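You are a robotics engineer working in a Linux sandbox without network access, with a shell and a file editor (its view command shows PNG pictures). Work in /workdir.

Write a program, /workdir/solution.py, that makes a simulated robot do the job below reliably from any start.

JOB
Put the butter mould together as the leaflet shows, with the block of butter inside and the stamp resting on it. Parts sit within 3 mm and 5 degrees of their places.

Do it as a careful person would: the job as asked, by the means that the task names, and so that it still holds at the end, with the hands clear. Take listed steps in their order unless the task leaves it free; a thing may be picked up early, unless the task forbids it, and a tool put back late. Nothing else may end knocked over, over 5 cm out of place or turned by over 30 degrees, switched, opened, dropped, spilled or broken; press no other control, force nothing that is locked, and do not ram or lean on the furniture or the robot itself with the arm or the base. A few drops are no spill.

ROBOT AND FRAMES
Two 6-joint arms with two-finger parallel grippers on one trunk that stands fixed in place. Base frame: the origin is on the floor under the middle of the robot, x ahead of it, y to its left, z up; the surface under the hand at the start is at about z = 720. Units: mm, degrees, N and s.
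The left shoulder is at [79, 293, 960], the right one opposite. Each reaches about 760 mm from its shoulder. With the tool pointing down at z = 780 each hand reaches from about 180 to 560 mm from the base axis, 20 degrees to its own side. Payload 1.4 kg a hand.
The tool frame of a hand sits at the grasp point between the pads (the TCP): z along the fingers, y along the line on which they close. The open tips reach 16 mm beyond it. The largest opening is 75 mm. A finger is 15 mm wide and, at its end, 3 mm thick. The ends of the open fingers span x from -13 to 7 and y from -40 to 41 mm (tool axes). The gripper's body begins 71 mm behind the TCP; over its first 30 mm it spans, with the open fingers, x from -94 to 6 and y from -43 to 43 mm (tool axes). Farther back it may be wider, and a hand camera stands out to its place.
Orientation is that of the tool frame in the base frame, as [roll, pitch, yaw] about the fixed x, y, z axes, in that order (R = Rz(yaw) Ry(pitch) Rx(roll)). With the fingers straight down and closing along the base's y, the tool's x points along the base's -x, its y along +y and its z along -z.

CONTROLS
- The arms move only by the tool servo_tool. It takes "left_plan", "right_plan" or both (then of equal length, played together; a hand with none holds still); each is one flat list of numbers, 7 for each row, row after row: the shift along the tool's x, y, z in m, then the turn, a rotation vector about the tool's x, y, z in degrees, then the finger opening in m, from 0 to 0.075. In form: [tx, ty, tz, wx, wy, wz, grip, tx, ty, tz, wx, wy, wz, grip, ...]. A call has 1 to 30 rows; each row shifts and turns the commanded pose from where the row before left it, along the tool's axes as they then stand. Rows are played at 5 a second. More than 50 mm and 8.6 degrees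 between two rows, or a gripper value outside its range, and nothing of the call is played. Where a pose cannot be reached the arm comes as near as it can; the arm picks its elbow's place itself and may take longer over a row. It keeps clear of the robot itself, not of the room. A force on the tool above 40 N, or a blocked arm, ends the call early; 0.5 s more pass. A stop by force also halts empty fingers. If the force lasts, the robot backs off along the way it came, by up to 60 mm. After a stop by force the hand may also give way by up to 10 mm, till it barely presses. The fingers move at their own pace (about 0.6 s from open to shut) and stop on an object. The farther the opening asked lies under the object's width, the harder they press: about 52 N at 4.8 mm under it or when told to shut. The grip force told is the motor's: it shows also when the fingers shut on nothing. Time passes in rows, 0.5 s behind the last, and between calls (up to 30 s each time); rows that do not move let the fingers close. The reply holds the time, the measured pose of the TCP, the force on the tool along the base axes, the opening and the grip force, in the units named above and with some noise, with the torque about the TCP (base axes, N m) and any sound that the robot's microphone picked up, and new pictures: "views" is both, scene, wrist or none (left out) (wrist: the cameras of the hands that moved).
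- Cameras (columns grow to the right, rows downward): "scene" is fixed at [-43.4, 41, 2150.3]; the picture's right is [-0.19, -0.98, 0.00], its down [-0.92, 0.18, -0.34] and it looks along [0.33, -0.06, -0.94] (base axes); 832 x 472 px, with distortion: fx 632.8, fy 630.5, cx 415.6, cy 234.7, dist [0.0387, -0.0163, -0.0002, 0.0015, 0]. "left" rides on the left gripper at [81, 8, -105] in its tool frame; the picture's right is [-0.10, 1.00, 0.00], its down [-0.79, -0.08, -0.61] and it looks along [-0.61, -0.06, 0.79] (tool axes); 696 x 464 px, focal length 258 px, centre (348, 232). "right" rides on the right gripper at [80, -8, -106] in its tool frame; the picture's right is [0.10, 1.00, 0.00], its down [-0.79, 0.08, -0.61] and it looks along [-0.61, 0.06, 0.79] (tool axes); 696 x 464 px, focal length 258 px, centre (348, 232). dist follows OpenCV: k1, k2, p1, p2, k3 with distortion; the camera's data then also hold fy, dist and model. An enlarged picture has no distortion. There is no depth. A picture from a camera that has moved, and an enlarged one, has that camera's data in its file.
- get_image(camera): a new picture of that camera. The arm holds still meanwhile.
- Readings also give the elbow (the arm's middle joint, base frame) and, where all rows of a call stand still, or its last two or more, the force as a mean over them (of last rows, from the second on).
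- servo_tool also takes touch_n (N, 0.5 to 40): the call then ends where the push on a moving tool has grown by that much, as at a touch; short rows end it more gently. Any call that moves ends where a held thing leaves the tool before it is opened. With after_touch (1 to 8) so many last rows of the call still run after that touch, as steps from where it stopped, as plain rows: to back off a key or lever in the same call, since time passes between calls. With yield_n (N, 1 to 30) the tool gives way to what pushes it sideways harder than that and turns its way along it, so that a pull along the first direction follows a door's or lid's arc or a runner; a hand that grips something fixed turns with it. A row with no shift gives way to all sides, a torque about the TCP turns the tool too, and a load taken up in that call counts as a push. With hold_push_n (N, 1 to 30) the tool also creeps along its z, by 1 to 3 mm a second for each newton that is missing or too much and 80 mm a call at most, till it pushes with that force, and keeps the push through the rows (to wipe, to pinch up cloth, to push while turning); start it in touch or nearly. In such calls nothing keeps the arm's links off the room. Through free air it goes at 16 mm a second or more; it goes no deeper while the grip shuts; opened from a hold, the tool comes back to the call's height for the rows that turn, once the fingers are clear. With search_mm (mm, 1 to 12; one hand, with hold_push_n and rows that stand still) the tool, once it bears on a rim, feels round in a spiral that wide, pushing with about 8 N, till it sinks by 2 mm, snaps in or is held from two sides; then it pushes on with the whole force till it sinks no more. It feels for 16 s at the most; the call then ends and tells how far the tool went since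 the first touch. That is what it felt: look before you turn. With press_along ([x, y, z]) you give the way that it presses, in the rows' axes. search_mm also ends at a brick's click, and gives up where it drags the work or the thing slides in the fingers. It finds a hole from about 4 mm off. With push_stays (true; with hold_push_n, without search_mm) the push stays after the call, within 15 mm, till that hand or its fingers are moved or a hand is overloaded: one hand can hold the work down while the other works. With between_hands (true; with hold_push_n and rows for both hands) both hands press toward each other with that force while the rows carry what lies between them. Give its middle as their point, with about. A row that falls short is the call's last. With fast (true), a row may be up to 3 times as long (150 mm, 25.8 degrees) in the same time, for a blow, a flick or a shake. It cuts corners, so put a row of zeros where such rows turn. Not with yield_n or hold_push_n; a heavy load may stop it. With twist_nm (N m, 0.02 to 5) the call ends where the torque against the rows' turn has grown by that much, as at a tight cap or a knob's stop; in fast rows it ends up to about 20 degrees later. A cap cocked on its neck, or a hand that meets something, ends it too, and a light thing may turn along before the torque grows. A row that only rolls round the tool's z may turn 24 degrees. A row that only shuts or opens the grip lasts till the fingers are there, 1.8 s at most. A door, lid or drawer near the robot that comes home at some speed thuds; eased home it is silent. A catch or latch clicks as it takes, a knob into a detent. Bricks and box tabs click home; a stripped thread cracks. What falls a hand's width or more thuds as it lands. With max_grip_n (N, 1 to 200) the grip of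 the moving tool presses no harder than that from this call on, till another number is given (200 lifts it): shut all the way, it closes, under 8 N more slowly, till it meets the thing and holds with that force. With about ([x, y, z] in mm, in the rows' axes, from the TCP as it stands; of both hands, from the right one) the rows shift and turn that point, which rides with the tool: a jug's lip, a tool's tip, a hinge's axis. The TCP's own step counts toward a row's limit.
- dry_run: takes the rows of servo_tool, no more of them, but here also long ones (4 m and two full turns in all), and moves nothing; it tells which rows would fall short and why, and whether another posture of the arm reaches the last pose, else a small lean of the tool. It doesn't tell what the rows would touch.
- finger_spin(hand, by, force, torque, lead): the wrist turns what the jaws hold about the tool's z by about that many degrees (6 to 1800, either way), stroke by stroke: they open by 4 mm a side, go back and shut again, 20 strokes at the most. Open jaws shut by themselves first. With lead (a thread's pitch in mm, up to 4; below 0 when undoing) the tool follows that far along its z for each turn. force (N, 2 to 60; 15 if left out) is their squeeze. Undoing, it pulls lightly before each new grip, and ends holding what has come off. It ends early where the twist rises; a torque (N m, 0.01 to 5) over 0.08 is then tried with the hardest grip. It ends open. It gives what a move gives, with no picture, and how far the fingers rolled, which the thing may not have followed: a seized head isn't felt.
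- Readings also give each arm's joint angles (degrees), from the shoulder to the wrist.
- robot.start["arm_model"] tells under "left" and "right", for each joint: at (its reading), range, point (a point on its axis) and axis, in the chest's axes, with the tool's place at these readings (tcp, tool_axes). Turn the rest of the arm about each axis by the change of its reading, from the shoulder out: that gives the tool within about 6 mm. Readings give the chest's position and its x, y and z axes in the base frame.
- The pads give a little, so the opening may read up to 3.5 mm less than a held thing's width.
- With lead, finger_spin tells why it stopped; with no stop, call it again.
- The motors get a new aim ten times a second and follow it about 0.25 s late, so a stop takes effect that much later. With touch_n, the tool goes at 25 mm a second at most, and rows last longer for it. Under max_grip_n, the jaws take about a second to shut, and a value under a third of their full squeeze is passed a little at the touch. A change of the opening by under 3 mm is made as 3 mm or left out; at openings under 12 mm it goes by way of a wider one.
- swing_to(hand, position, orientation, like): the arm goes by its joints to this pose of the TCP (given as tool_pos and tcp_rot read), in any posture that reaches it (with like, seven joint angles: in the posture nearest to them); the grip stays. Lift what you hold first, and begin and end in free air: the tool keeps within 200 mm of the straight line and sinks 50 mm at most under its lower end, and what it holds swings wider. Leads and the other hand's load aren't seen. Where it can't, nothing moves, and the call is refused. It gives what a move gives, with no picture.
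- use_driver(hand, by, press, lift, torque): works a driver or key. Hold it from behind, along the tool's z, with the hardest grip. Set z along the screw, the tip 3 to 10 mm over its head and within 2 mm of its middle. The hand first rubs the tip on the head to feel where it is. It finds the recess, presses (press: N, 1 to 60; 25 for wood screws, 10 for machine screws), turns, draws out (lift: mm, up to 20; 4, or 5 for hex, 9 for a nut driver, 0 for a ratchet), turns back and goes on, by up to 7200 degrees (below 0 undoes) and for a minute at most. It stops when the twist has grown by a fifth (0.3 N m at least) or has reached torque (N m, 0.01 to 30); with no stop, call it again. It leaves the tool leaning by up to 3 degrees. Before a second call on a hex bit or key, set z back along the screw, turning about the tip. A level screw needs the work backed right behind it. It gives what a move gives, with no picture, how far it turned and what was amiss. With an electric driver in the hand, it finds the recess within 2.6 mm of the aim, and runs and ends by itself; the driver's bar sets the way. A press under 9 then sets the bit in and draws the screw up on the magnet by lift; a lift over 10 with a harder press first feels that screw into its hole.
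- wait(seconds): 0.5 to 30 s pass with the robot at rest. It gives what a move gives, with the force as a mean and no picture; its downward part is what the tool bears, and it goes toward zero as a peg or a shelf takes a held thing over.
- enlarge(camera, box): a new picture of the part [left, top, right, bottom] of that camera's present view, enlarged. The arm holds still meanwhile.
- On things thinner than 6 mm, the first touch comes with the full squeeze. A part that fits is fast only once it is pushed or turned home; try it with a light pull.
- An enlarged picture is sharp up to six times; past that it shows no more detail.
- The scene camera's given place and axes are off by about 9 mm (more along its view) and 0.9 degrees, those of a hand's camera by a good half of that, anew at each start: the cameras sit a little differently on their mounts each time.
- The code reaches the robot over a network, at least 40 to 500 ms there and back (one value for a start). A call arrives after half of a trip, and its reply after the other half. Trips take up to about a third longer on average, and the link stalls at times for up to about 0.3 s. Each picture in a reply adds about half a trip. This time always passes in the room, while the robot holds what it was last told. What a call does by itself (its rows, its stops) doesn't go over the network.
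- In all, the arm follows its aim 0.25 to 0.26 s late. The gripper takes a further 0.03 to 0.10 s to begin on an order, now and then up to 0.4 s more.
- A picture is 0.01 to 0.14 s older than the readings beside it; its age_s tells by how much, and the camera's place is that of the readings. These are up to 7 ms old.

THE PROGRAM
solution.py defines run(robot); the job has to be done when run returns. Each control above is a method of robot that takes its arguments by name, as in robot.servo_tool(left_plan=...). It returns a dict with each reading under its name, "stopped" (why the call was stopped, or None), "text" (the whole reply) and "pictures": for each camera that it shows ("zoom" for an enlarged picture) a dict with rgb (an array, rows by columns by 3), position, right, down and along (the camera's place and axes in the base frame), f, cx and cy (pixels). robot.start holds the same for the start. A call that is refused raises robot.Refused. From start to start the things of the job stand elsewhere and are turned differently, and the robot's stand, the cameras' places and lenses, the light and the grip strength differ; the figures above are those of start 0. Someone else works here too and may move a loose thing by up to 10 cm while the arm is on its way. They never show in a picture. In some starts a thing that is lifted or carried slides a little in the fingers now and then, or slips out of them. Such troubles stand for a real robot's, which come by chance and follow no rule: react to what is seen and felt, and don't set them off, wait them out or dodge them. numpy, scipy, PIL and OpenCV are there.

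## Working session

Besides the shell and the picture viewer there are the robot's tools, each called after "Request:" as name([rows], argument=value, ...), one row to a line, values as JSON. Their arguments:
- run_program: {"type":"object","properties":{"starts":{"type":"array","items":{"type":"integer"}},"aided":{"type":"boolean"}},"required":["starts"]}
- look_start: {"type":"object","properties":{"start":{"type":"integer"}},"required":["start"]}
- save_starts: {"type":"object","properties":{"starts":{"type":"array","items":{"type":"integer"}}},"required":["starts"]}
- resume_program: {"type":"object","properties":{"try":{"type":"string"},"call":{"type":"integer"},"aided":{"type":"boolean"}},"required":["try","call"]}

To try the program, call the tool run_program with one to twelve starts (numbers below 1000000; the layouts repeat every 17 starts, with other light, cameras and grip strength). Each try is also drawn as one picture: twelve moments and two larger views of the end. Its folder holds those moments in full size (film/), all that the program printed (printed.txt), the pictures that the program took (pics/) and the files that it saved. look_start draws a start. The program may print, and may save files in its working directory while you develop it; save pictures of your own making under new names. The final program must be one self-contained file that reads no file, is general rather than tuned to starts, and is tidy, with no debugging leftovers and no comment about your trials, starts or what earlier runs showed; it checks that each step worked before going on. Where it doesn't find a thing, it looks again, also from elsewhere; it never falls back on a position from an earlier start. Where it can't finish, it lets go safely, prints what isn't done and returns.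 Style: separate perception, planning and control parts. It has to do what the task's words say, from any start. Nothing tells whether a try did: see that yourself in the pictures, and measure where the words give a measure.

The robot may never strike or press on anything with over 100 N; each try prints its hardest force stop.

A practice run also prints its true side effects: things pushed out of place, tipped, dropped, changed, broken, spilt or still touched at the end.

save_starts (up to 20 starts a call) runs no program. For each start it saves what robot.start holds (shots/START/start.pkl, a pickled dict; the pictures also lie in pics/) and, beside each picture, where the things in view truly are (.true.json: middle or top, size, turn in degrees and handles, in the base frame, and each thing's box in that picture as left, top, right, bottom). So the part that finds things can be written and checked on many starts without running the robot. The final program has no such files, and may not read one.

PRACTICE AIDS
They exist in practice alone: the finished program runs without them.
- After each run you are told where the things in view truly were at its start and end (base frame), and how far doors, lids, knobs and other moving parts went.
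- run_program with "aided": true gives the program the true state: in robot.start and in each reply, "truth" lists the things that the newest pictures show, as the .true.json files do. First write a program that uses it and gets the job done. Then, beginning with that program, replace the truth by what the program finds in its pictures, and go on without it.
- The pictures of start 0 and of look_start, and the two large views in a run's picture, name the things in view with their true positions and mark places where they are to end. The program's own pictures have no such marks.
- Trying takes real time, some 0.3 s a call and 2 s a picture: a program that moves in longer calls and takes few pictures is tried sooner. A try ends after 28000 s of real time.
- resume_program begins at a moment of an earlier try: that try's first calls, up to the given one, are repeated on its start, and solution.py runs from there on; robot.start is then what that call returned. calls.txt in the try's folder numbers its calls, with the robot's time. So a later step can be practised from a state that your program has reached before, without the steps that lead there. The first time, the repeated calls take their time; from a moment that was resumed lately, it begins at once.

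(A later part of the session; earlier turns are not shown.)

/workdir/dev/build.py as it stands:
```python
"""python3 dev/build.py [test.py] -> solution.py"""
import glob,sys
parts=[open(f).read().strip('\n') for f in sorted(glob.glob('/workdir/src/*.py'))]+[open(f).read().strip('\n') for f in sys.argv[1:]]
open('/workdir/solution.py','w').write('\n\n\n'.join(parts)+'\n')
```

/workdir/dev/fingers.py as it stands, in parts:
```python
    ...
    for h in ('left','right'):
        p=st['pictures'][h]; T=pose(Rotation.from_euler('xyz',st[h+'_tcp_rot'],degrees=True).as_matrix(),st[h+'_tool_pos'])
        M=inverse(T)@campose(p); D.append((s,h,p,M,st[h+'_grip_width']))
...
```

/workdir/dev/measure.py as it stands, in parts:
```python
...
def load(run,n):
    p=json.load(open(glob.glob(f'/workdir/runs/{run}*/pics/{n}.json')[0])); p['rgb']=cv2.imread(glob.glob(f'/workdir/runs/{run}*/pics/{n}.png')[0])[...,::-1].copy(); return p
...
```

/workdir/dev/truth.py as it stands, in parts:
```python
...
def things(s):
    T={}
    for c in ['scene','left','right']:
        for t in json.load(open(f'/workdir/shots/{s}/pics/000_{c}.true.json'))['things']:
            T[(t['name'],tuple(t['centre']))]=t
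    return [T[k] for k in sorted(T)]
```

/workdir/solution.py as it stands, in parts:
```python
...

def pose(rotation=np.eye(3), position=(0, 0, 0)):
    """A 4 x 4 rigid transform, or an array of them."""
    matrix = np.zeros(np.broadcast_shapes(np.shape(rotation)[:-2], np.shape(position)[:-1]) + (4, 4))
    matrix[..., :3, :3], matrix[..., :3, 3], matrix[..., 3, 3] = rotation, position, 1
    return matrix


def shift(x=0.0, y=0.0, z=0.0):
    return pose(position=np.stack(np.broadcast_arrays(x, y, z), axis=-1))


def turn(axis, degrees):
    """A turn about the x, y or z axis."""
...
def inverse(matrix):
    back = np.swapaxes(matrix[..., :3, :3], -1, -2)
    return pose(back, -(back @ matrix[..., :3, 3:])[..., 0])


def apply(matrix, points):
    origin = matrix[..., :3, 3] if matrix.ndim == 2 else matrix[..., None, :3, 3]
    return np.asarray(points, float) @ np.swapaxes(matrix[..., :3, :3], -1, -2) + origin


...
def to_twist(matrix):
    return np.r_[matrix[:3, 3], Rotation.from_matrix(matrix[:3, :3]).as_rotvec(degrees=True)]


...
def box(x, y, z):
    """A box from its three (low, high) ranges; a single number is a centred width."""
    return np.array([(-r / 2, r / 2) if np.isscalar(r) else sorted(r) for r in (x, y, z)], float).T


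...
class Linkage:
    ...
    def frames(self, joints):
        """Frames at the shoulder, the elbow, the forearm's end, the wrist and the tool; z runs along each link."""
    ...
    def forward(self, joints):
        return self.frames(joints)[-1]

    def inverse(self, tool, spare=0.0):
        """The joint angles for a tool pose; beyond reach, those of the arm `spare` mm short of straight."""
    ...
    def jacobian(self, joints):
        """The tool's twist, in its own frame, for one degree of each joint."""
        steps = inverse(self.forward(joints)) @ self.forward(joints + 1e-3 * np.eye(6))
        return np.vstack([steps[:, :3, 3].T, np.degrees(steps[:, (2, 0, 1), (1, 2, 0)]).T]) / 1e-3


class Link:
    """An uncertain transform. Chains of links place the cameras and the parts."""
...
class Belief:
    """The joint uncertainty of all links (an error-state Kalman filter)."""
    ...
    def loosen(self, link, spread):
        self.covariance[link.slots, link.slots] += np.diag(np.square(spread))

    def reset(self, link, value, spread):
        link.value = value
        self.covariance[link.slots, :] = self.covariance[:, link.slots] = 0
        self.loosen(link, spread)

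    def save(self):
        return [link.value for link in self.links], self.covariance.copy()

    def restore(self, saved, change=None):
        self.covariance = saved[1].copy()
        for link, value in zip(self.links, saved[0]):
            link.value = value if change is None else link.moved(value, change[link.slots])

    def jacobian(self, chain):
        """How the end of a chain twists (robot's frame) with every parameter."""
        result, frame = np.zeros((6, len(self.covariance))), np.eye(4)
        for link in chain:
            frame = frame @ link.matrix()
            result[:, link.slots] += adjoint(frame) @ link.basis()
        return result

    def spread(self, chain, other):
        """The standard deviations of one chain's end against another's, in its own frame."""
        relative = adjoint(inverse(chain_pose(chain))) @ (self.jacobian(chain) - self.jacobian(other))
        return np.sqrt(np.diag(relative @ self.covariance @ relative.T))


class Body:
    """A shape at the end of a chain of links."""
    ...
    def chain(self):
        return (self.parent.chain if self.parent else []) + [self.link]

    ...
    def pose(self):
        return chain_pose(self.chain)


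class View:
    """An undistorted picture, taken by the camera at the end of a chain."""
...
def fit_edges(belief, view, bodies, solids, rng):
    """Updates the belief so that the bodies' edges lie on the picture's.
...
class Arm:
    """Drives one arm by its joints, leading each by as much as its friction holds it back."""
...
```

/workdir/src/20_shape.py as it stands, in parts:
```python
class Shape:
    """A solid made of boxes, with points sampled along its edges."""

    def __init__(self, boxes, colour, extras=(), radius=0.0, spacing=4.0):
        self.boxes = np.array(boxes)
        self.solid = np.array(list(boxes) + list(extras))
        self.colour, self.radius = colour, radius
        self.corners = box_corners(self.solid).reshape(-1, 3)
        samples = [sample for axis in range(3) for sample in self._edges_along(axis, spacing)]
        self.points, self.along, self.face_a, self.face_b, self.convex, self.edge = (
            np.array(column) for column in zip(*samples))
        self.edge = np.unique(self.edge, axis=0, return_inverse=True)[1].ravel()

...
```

```bash
cd /workdir && sed -i 's/    def __init__(self, boxes, colour, extras=(), radius=0.0, spacing=4.0):/    def __init__(self, boxes, extras=(), radius=0.0, spacing=4.0):/; s/        self.colour, self.radius = colour, radius/        self.radius = radius/' src/20_shape.py
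cat > src/24_hand.py <<'EOF'
TABLE = 720.0
FULL_OPENING = 75.0
DOWN = pose(np.diag([-1.0, 1.0, -1.0]))
PAD = np.array([-3.0, 0.0, 6.0])

# A finger in the tool's frame, from its tip back: z, the x of its back edge, and its thickness.
FINGER = np.array([(16, -4.8, 2.5), (11, -9.4, 3.5), (6, -14.0, 4.4), (0, -18.9, 5.5), (-8, -23.9, 6.8),
                   (-14, -27.7, 8.7), (-20, -31.6, 11.3), (-30, -41, 15.5), (-40, -56, 19.7), (-50, -72, 26),
                   (-60, -95, 32)])
FINGER_FRONT = 6.0
HAND_BODY = [box((-95, 7), 96, (-90, -60)), box((-74, -14), 60, (-200, -90))]
HAND_CAMERA = [box((-14, 78), 24, (-122, -106)), box((74, 102), 42, (-128, -100))]
ARM_LINKS = [box(84, 76, (-40, 300)), box(84, 76, (-40, 288)), box((-100, 36), 68, (-30, 106))]


def finger_boxes(opening):
    return [box((back, FINGER_FRONT + 1), (sign * opening / 2, sign * (opening / 2 + thickness + 0.5)), (low, high + 0.5))
            for sign in (1, -1) for (high, _, _), (low, back, thickness) in zip(FINGER, FINGER[1:])]


def fill_with_balls(boxes, largest=np.inf):
    """Balls (x, y, z, radius) that fill some boxes."""
    balls = []
    for low, high in boxes:
        radius = min((high - low).min() / 2, largest)
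        spans = [np.linspace(a + radius, b - radius, 1 + math.ceil((b - a - 2 * radius) / max(1.5 * radius, 6)))
                 for a, b in zip(low, high)]
        balls += [centre + (radius,) for centre in itertools.product(*spans)]
    return np.array(balls)


FINGER_BALLS = np.array([(x, sign * thickness / 2, min(z, 16 - thickness / 2), thickness / 2)
                         for sign in (1, -1) for z, back, thickness in FINGER
                         for x in np.linspace(back + thickness / 2, FINGER_FRONT - thickness / 2, 4)])
HAND_BALLS = np.vstack([FINGER_BALLS, fill_with_balls(HAND_BODY + HAND_CAMERA) + (0, 0, 0, 3)])
HAND_BALL_SIDES = np.r_[np.sign(FINGER_BALLS[:, 1]), np.zeros(len(HAND_BALLS) - len(FINGER_BALLS))]
LINK_BALLS = [fill_with_balls([link]) + (0, 0, 0, 6) for link in ARM_LINKS]


class FingerOutline:
    """The outline of the two fingers as their own camera sees it; it serves as a Shape."""

    radius = 0.0

    def __init__(self, opening):
        back = [(x, 0, z) for z, x, _ in FINGER[:7]]
        front = [(FINGER_FRONT, 0, FINGER[0, 0])] + [(FINGER_FRONT, thickness, z) for z, _, thickness in FINGER[:9]]
        pieces = np.array([pair for line in (back, front) for pair in zip(line, line[1:])]) + (0, opening / 2, 0)
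        pieces = np.vstack([pieces, pieces * (1, -1, 1)])
        self.edge = np.repeat(np.arange(len(pieces)), 3)
        self.along = (pieces[:, 1] - pieces[:, 0])[self.edge]
        self.points = pieces[self.edge, 0] + self.along * np.tile((0.2, 0.5, 0.8), len(pieces))[:, None]
        self.face_a = self.face_b = np.zeros_like(self.points)

    def edges_from(self, eye):
        return np.arange(len(self.points)), self.points, np.ones(len(self.points), bool)

EOF
cat > src/26_parts.py <<'EOF'
Grasps = collections.namedtuple("Grasps", "taken held width cost")


def pinches(spots, pitches, rolls=(0,)):
    """Tool poses in a part's frame, for spots (x, y, z, yaw, width, cost) where the pads meet it.

    A pitch leans the hand within the pads' plane. A roll leans it across, and the part follows the pads as they shut.
    """
    rows = np.array([spot + rest for spot in spots for rest in itertools.product((0, 180), pitches, rolls)], float)
    x, y, z, yaw, width, cost, flip, pitch, roll = rows.T
    upright, lean = shift(x, y, z) @ turn("z", yaw + flip) @ DOWN, turn("y", pitch) @ shift(*-PAD)
    return Grasps(upright @ turn("x", roll) @ lean, upright @ lean, width,
                  cost + (pitch / 30) ** 2 + (roll / max(1, 0.6 * max(rolls))) ** 2)


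@dataclasses.dataclass(eq=False)
class Kind:
    """A sort of thing. Its frame lies in the middle of its underside, with x along its length."""

    name: str
    shape: Shape
    grasps: Grasps = None
    play: float = 24.0          # how much wider than the part the fingers open to take it
    force: float = 200.0        # the most that they may squeeze it
    seats: tuple = ()           # its places in the mould, in the base's frame; each lists its equivalent poses
    rim: float = 0.0            # how far above its seat it first meets the mould
    drop: float = 0.0           # how far above its seat the fingers have to let go of it
    corner: tuple = (0, 0)      # the corner of its underside that goes in first
    entry: tuple = ()           # rows of: the corner's offset (out along x, out along y, up), pitch, roll


def frame_boxes(outer, inner, heights):
    """Four walls round a rectangular opening."""
    return ([box(outer[0], (sign * inner[1] / 2, sign * outer[1] / 2), heights) for sign in (1, -1)]
            + [box((sign * inner[0] / 2, sign * outer[0] / 2), outer[1], heights) for sign in (1, -1)])


def rack_shape(length, width, spacing, gap):
    rails = [box(length, (centre + sign * gap, centre + sign * (gap + 7)), (0, 24))
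             for centre in (spacing, -spacing) for sign in (1, -1)]
    return Shape([box(length, width, (0, RACK_FLOOR))] + rails)


def both_ways(seat):
    return seat, seat @ turn("z", 180)


RACK_FLOOR, SLOT_FLOOR, BASE_TOP = 8.0, 12.0, 22.0
PITCHES = range(-60, 61, 10)

BASE = Kind(
    "base",
    Shape([box(230, 140, (0, SLOT_FLOOR)), box(230, 54, (0, BASE_TOP))] + frame_boxes((230, 140), (161, 80), (0, BASE_TOP))),
    pinches([(x, y, 25, 0, width, (x / 50) ** 2 + abs(y) / 30) for x in (-60, -30, 0, 30, 60)
             for y, width in ((0, 54), (55, 30), (-55, 30))], PITCHES),
    play=9.0)
SIDE_BOARD = Kind(
    "side board",
    Shape([box(131.6, (-1, 6), (0, 70)), box(93, 12, (0, 70))]
          + [box((sign * 57.5, sign * end), 12, (0, height)) for sign in (1, -1) for end, height in ((65.8, 70), (80, 54))]),
    pinches([(x, 0, z, 0, 12, (x / 45) ** 2) for x, z in
             ((0, 55), (20, 55), (-20, 55), (36, 55), (-36, 55), (55, 55), (-55, 55), (68, 44), (-68, 44))],
            PITCHES, (-6, -3, 0, 3, 6)),
    seats=tuple((turn("z", yaw) @ shift(0, 33.5, SLOT_FLOOR),) for yaw in (0, 180)),
    rim=10.0, corner=(80, 6),
    entry=((-6, -3, 14, 4, 8), (-6, -3, 6, 4, 8), (-6, 4, 3, 4, 8), (-6, 2, 1, 4, 0), (5, 0, 0, 4, 0), (4, 0, -3, 0, 0),
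           (0, 0, -8, 0, 0)))
END_BOARD = Kind(
    "end board",
    Shape([box(64, 10, (0, 60))], spacing=3.0),
    pinches([(x, 0, z, 0, 10, (x / 12) ** 2 + (z - 46) / 8) for x in (-8, -4, 0, 4, 8) for z in (46, 53)],
            PITCHES, (-6, -3, 0, 3, 6)),
    seats=tuple(both_ways(shift(x, 0, BASE_TOP) @ turn("z", 90)) for x in (52, -52)),
    rim=60.0, corner=(32, 5),
    entry=((-2, -3, 64, 8, 8), (-2, -3, 56, 8, 8), (-2, 3, 53, 8, 8), (2, 1, 51, 8, 0), (2, 0, 46, 0, 0), (0, 0, 25, 0, 0),
           (0, 0, -6, 0, 0)))
HOOP = Kind(
    "hoop",
    Shape(frame_boxes((158, 104), (134.5, 80.5), (0, 16))),
    pinches([(x, y, z, 90, 11.75, (y / 12) ** 2 + (z - 14) / 4) for x in (73.1, -73.1) for y in (-8, 0, 8) for z in (14, 17)]
            + [(x, y, 15, 0, 11.75, 1) for x in (-40, 0, 40) for y in (46.1, -46.1)], PITCHES, (-14, -7, 0, 7, 14)),
    play=18.0, seats=(both_ways(shift(z=SLOT_FLOOR + 54)),),
    rim=16.0, corner=(67.25, 40.25),
    entry=((3, 4, 20, 2, 5), (3, 4, 10, 2, 5), (-3, -3, 8, 2, 5), (-2, -2, 4, 0, 0), (0, 0, -6, 0, 0)))
BUTTER = Kind(
    "butter",
    Shape([box(88, 50, (0, 46))], radius=3.0, spacing=3.0),
    pinches([(x, 0, 45, 0, 50, (x / 10) ** 2) for x in (-10, 0, 10)], PITCHES, (-8, -4, 0, 4, 8)),
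    play=25.0, force=6.0, seats=(both_ways(shift(z=BASE_TOP)),),
    rim=60.0, drop=28.0, corner=(44, 25),
    entry=((0, 0, 65, 0, 0), (0, 0, 45, 0, 0), (0, 0, 28, 0, 0)))
STAMP = Kind(
    "stamp",
    Shape([box(91, 52, (0, 10))], extras=[box(28, 28, (10, 58)), box(20, 34, (10, 58)), box(34, 20, (10, 58))], spacing=3.0),
    pinches([(0, 0, 48, yaw, 30, 0) for yaw in range(0, 180, 15)], PITCHES),
    play=28.0, seats=(both_ways(shift(z=BASE_TOP + 46)),),
    rim=14.0, corner=(45.5, 26),
    entry=((-2, -2, 18, 3, 5), (-2, -2, 9, 3, 5), (3, 3, 7, 3, 5), (2, 2, 4, 0, 0), (0, 0, -3, 0, 0)))
LONG_RACK = Kind(
    "long rack", rack_shape(130, 124, 40, 7),
    pinches([(x, y, 23, 0, 28, (x / 50) ** 2) for x in (-40, 0, 40) for y in (40, -40)], PITCHES))
SHORT_RACK = Kind("short rack", rack_shape(80, 104, 30, 6))
SLAB = Kind("slab", Shape([box(140, 100, (0, 10))]))

EOF
cat > src/00_head.py <<'EOF'
import collections
import dataclasses
import functools
import itertools
import math

import cv2
import numpy as np
from scipy.spatial.transform import Rotation
EOF
cat > src/40_world.py <<'EOF'
class JointLink(Link):
    """An arm. Its value is how far the true joint angles lie from the readings."""

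    def __init__(self, linkage, reading):
        super().__init__(np.zeros(6))
        self.linkage, self.reading = linkage, reading

    def matrix(self):
        return self.linkage.forward(self.reading + self.value)

    def basis(self):
        return self.linkage.jacobian(self.reading + self.value)

    def moved(self, value, change):
        return value + change


class Hand(Body):
    """What is believed about one arm and its fingers."""

    def __init__(self, side, link):
        super().__init__(side, None, link)
        self.linkage, self.width = link.linkage, FULL_OPENING

    @property
    def joints(self):
        return self.link.reading + self.link.value

    def solids(self, joints=None, with_camera=True):
        *links, _, tool = self.linkage.frames(self.joints if joints is None else joints)
        gripper = finger_boxes(self.width) + HAND_BODY + (HAND_CAMERA if with_camera else [])
        return [(frame, link[None]) for frame, link in zip(links, ARM_LINKS)] + [(tool, np.array(gripper))]


class Thing(Body):
    def __init__(self, kind, link):
        super().__init__(kind.name, kind.shape, link)
        self.kind = kind

    @property
    def solid(self):
        return self.pose, self.shape.solid

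    @property
    def corners(self):
        return apply(self.pose, self.shape.corners)


def camera_pose(picture):
    left, _, right = np.linalg.svd(np.array([picture["right"], picture["down"], picture["along"]], float).T)
    return pose(left @ right, picture["position"])


class World:
    """Where the things, the hands and the cameras are believed to be."""

    JOINT_ERROR = np.array([0.8, 1.2, 1.5, 2.2, 2.2, 2.2])
    GOOD_FIT = 0.5

    def __init__(self, robot, arms):
        self.robot, self.belief, self.rng, self.things = robot, Belief(), np.random.default_rng(0), []
        pictures = robot.start["pictures"]
        chains = {"scene": [self.belief.add(Link(camera_pose(pictures["scene"])), (8, 8, 16, 1, 1, 1))]}
        self.hands = {}
        for side, arm in arms.items():
            link = self.belief.add(JointLink(arm.linkage, arm.joints), self.JOINT_ERROR)
            mount = Link(inverse(link.matrix()) @ camera_pose(pictures[side]))
            self.hands[side], chains[side] = Hand(side, link), [link, self.belief.add(mount, (4, 4, 7, 0.4, 0.4, 0.4))]
        self.cameras = {name: View(pictures[name], chain) for name, chain in chains.items()}

    def mount(self, side):
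        return self.cameras[side].chain[1].value

    def follow_arm(self, arm):
        """Takes an arm's new readings; the joints' errors change with its posture."""
        hand = self.hands[arm.side]
        travel = np.abs(arm.joints - hand.link.reading)
        if travel.max() > 0.15:
            self.belief.loosen(hand.link, self.JOINT_ERROR * np.minimum(0.1 + 0.004 * travel + 0.004 * travel.max(), 0.6))
        hand.link.reading, hand.width = arm.joints, arm.width

    def add(self, kind, place, spread, parent=None):
        thing = Thing(kind, self.belief.add(Link(place), spread))
        thing.parent = parent
        self.things.append(thing)
        return thing

    def put(self, thing, parent, place, spread):
        """Notes that a thing now lies at `place` in its parent's frame."""
        thing.parent = parent
        self.belief.reset(thing.link, place, spread)

    def all(self, kind):
        return [thing for thing in self.things if thing.kind is kind]

    def solids(self, camera=None):
        return ([thing.solid for thing in self.things]
                + [solid for side, hand in self.hands.items() for solid in hand.solids(with_camera=side != camera)])

    def picture(self, camera, points=None, margin=10.0):
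        """A new view; enlarged on some points with `margin` mm round them. None if they are out of sight."""
        whole = self.cameras[camera]
        if points is None:
            return View(self.robot.get_image(camera=camera)["pictures"][camera], whole.chain)
        seen = apply(inverse(whole.pose), points)
        pixels, pad = whole.pixels(seen), 4 + margin * whole.focal[0] / max(np.median(seen[:, 2]), 50)
        low, high = np.maximum(pixels.min(axis=0) - pad, 0), np.minimum(pixels.max(axis=0) + pad, whole.size)
        if (high - low).min() < 8 or seen[:, 2].max() < 50:
            return None
        size = np.maximum(high - low, whole.size / 6)
        low = np.clip((low + high - size) / 2, 0, whole.size - size)
        reply = self.robot.enlarge(camera=camera, box=[int(edge) for edge in np.r_[low, low + size]])
        return View(reply["pictures"]["zoom"], whole.chain)

    def fit(self, camera, view, bodies):
        """Fits bodies to a view. Gives each one's support, or None where too little of it is in sight."""
        supports, prior = {}, self.belief.save()
        while bodies:
            results = fit_edges(self.belief, view, bodies, lambda: self.solids(camera), self.rng)
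            supports.update({body: share if count >= 12 else None for body, (share, count) in zip(bodies, results)})
            good = [body for body in bodies if supports[body] is None or supports[body] >= self.GOOD_FIT]
            if len(good) == len(bodies):
                break
            self.belief.restore(prior)
            bodies = good
        return supports

    def look(self, camera, things, focus=None):
        """Takes a close picture of some things and brings the belief up to date with it."""
        doubt = max(self.belief.spread(thing.chain, self.cameras[camera].chain)[:3].max() for thing in things)
        focus = np.vstack([thing.corners for thing in things]) if focus is None else focus
        view = self.picture(camera, focus, 8 + 2 * doubt)
        return dict.fromkeys(things) if view is None else self.fit(camera, view, things)

    def calibrate(self, side):
        """Finds how a hand's camera sits on its mount, from the fingers that it sees."""
        hand = self.hands[side]
        fingers = Body("fingers", FingerOutline(hand.width), hand.link)
        view, prior = self.picture(side, apply(hand.pose, fingers.shape.points)), self.belief.save()
        (share, _), = fit_edges(self.belief, view, [fingers], list, self.rng)
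        if share < 0.7:
            self.belief.restore(prior)
        return share >= 0.7

EOF
cat > dev/t_cal.py <<'EOF'
import sys,pickle,time; sys.path.insert(0,'/workdir')
from solution import *
np.set_printoptions(precision=2,suppress=True,linewidth=200)
for s in range(0,17):
    st=pickle.load(open(f'/workdir/shots/{s}/start.pkl','rb'))
    class R: start=st
    arms={h:Arm(R,h) for h in ('left','right')}; w=World(R,arms)
    for h in arms:
        hand=w.hands[h]; f=Body('f',FingerOutline(75),hand.link); m=w.mount(h); t=time.time()
        r=fit_edges(w.belief,w.cameras[h],[f],list,w.rng); print(s,h,r,to_twist(inverse(m)@w.mount(h)),w.belief.spread(w.cameras[h].chain,hand.chain),round(time.time()-t,2))
EOF
python3 dev/build.py && python3 dev/t_cal.py
```

```text
0 left [(np.float64(1.0), 90)] [-1.3   7.15 -0.5   0.25 -0.21 -0.1 ] [0.72 0.37 0.21 0.16 0.27 0.11] 0.02
0 right [(np.float64(1.0), 90)] [ 2.34  0.32  9.23 -0.02  0.38  0.5 ] [0.79 0.33 0.22 0.16 0.3  0.14] 0.02
1 left [(np.float64(1.0), 90)] [-1.28 -4.63  2.6   0.1   0.04  0.08] [0.67 0.33 0.2  0.15 0.25 0.12] 0.03
1 right [(np.float64(1.0), 90)] [ 2.56 -2.95 -8.02  0.47  0.22 -0.01] [0.83 0.45 0.24 0.19 0.29 0.15] 0.02
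2 left [(np.float64(0.9666666666666667), 90)] [-1.15 -4.85 -8.9   0.16  0.    0.07] [0.92 0.45 0.27 0.2  0.31 0.18] 0.02
2 right [(np.float64(1.0), 90)] [-6.01 -6.73  0.84  0.1  -0.25 -0.41] [0.8  0.37 0.26 0.17 0.29 0.16] 0.02
3 left [(np.float64(0.9888888888888889), 90)] [ 4.35 -2.27  7.17  0.24  0.09  0.11] [0.68 0.4  0.26 0.18 0.27 0.12] 0.02
3 right [(np.float64(0.9222222222222223), 90)] [-1.62 -1.51 12.67  0.18  0.17  0.33] [0.87 0.33 0.25 0.18 0.34 0.16] 0.02
4 left [(np.float64(0.9777777777777777), 90)] [-3.95  1.19 -6.24  0.1  -0.17 -0.01] [0.75 0.45 0.24 0.19 0.27 0.12] 0.03
4 right [(np.float64(1.0), 90)] [-0.29 -0.54 -4.02  0.31  0.22  0.48] [0.76 0.42 0.26 0.18 0.28 0.13] 0.03
5 left [(np.float64(0.9111111111111111), 90)] [ 1.11 -2.17  1.16  0.12  0.01  0.13] [0.85 0.41 0.26 0.2  0.31 0.17] 0.02
5 right [(np.float64(0.9444444444444444), 90)] [ 2.08  2.03  3.11  0.52  0.09 -0.11] [0.92 0.44 0.23 0.21 0.34 0.17] 0.02
6 left [(np.float64(0.9888888888888889), 90)] [-2.29  0.89 -5.63  0.49 -0.01  0.26] [0.92 0.41 0.24 0.19 0.32 0.17] 0.03
6 right [(np.float64(1.0), 90)] [ 0.62 -3.46  2.03  0.21  0.2   0.19] [0.72 0.38 0.22 0.17 0.27 0.13] 0.02
7 left [(np.float64(1.0), 90)] [ 0.06  1.03  5.4  -0.16 -0.17  0.44] [0.7  0.32 0.21 0.15 0.27 0.12] 0.03
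7 right [(np.float64(1.0), 90)] [ 3.33 -3.55  2.46  0.29 -0.    0.18] [0.72 0.37 0.2  0.17 0.27 0.13] 0.03
8 left [(np.float64(0.9333333333333333), 90)] [-6.   -2.62  4.74  0.49 -0.19 -0.09] [0.88 0.37 0.22 0.18 0.33 0.17] 0.03
8 right [(np.float64(1.0), 90)] [ 1.43 -3.1   5.6  -0.18  0.39  0.45] [0.76 0.34 0.21 0.16 0.28 0.14] 0.03
9 left [(np.float64(0.9666666666666667), 90)] [0.   1.08 2.83 0.22 0.02 0.25] [0.71 0.35 0.26 0.16 0.27 0.12] 0.02
9 right [(np.float64(1.0), 90)] [ -2.01  -5.3  -11.33   0.22   0.16   0.13] [0.76 0.43 0.26 0.18 0.26 0.14] 0.02
10 left [(np.float64(0.8777777777777778), 90)] [-0.52  1.74 -1.96  0.03  0.04  0.24] [0.78 0.46 0.25 0.2  0.29 0.14] 0.02
10 right [(np.float64(1.0), 90)] [ 1.71 -4.79  0.83  0.08  0.15 -0.07] [0.8  0.38 0.23 0.18 0.29 0.16] 0.02
11 left [(np.float64(1.0), 90)] [-1.06  3.22  2.74 -0.12  0.19  0.75] [0.73 0.37 0.23 0.17 0.28 0.12] 0.02
11 right [(np.float64(0.9666666666666667), 90)] [ 7.3  -2.64 -8.37  0.21  0.15 -0.03] [0.93 0.46 0.26 0.2  0.32 0.18] 0.02
12 left [(np.float64(0.9666666666666667), 90)] [ 2.67 -6.68 -3.86  0.31 -0.06  0.16] [0.8  0.43 0.26 0.19 0.28 0.16] 0.02
12 right [(np.float64(0.9777777777777777), 90)] [-0.25 -3.23 -0.98  0.25  0.08 -0.07] [0.9  0.42 0.26 0.2  0.32 0.17] 0.02
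13 left [(np.float64(1.0), 90)] [-5.66 -0.55  1.53  0.52 -0.33 -0.19] [0.79 0.36 0.23 0.17 0.29 0.14] 0.02
13 right [(np.float64(0.9444444444444444), 90)] [-5.85 -5.1   8.82  0.13  0.06  0.29] [0.76 0.33 0.26 0.16 0.29 0.15] 0.02
14 left [(np.float64(0.9555555555555556), 90)] [-0.13  0.3  -2.66  0.31  0.06  0.44] [0.7  0.37 0.24 0.16 0.25 0.12] 0.02
14 right [(np.float64(0.9888888888888889), 90)] [-1.51  1.47  2.1   0.28  0.05 -0.16] [0.7  0.36 0.22 0.16 0.26 0.11] 0.02
15 left [(np.float64(0.9666666666666667), 90)] [-3.08 -2.66  2.86  0.42  0.03  0.48] [0.75 0.41 0.23 0.19 0.28 0.14] 0.02
15 right [(np.float64(0.9777777777777777), 90)] [-1.01  1.41  1.79  0.23  0.23  0.33] [0.8  0.38 0.23 0.17 0.3  0.13] 0.02
16 left [(np.float64(1.0), 90)] [-4.46 -0.34  2.08  0.58 -0.12  0.18] [0.79 0.39 0.22 0.19 0.29 0.14] 0.02
16 right [(np.float64(0.9777777777777777), 90)] [-6.01 -1.72 -3.38  0.31 -0.02  0.04] [0.75 0.44 0.28 0.19 0.27 0.13] 0.02
```

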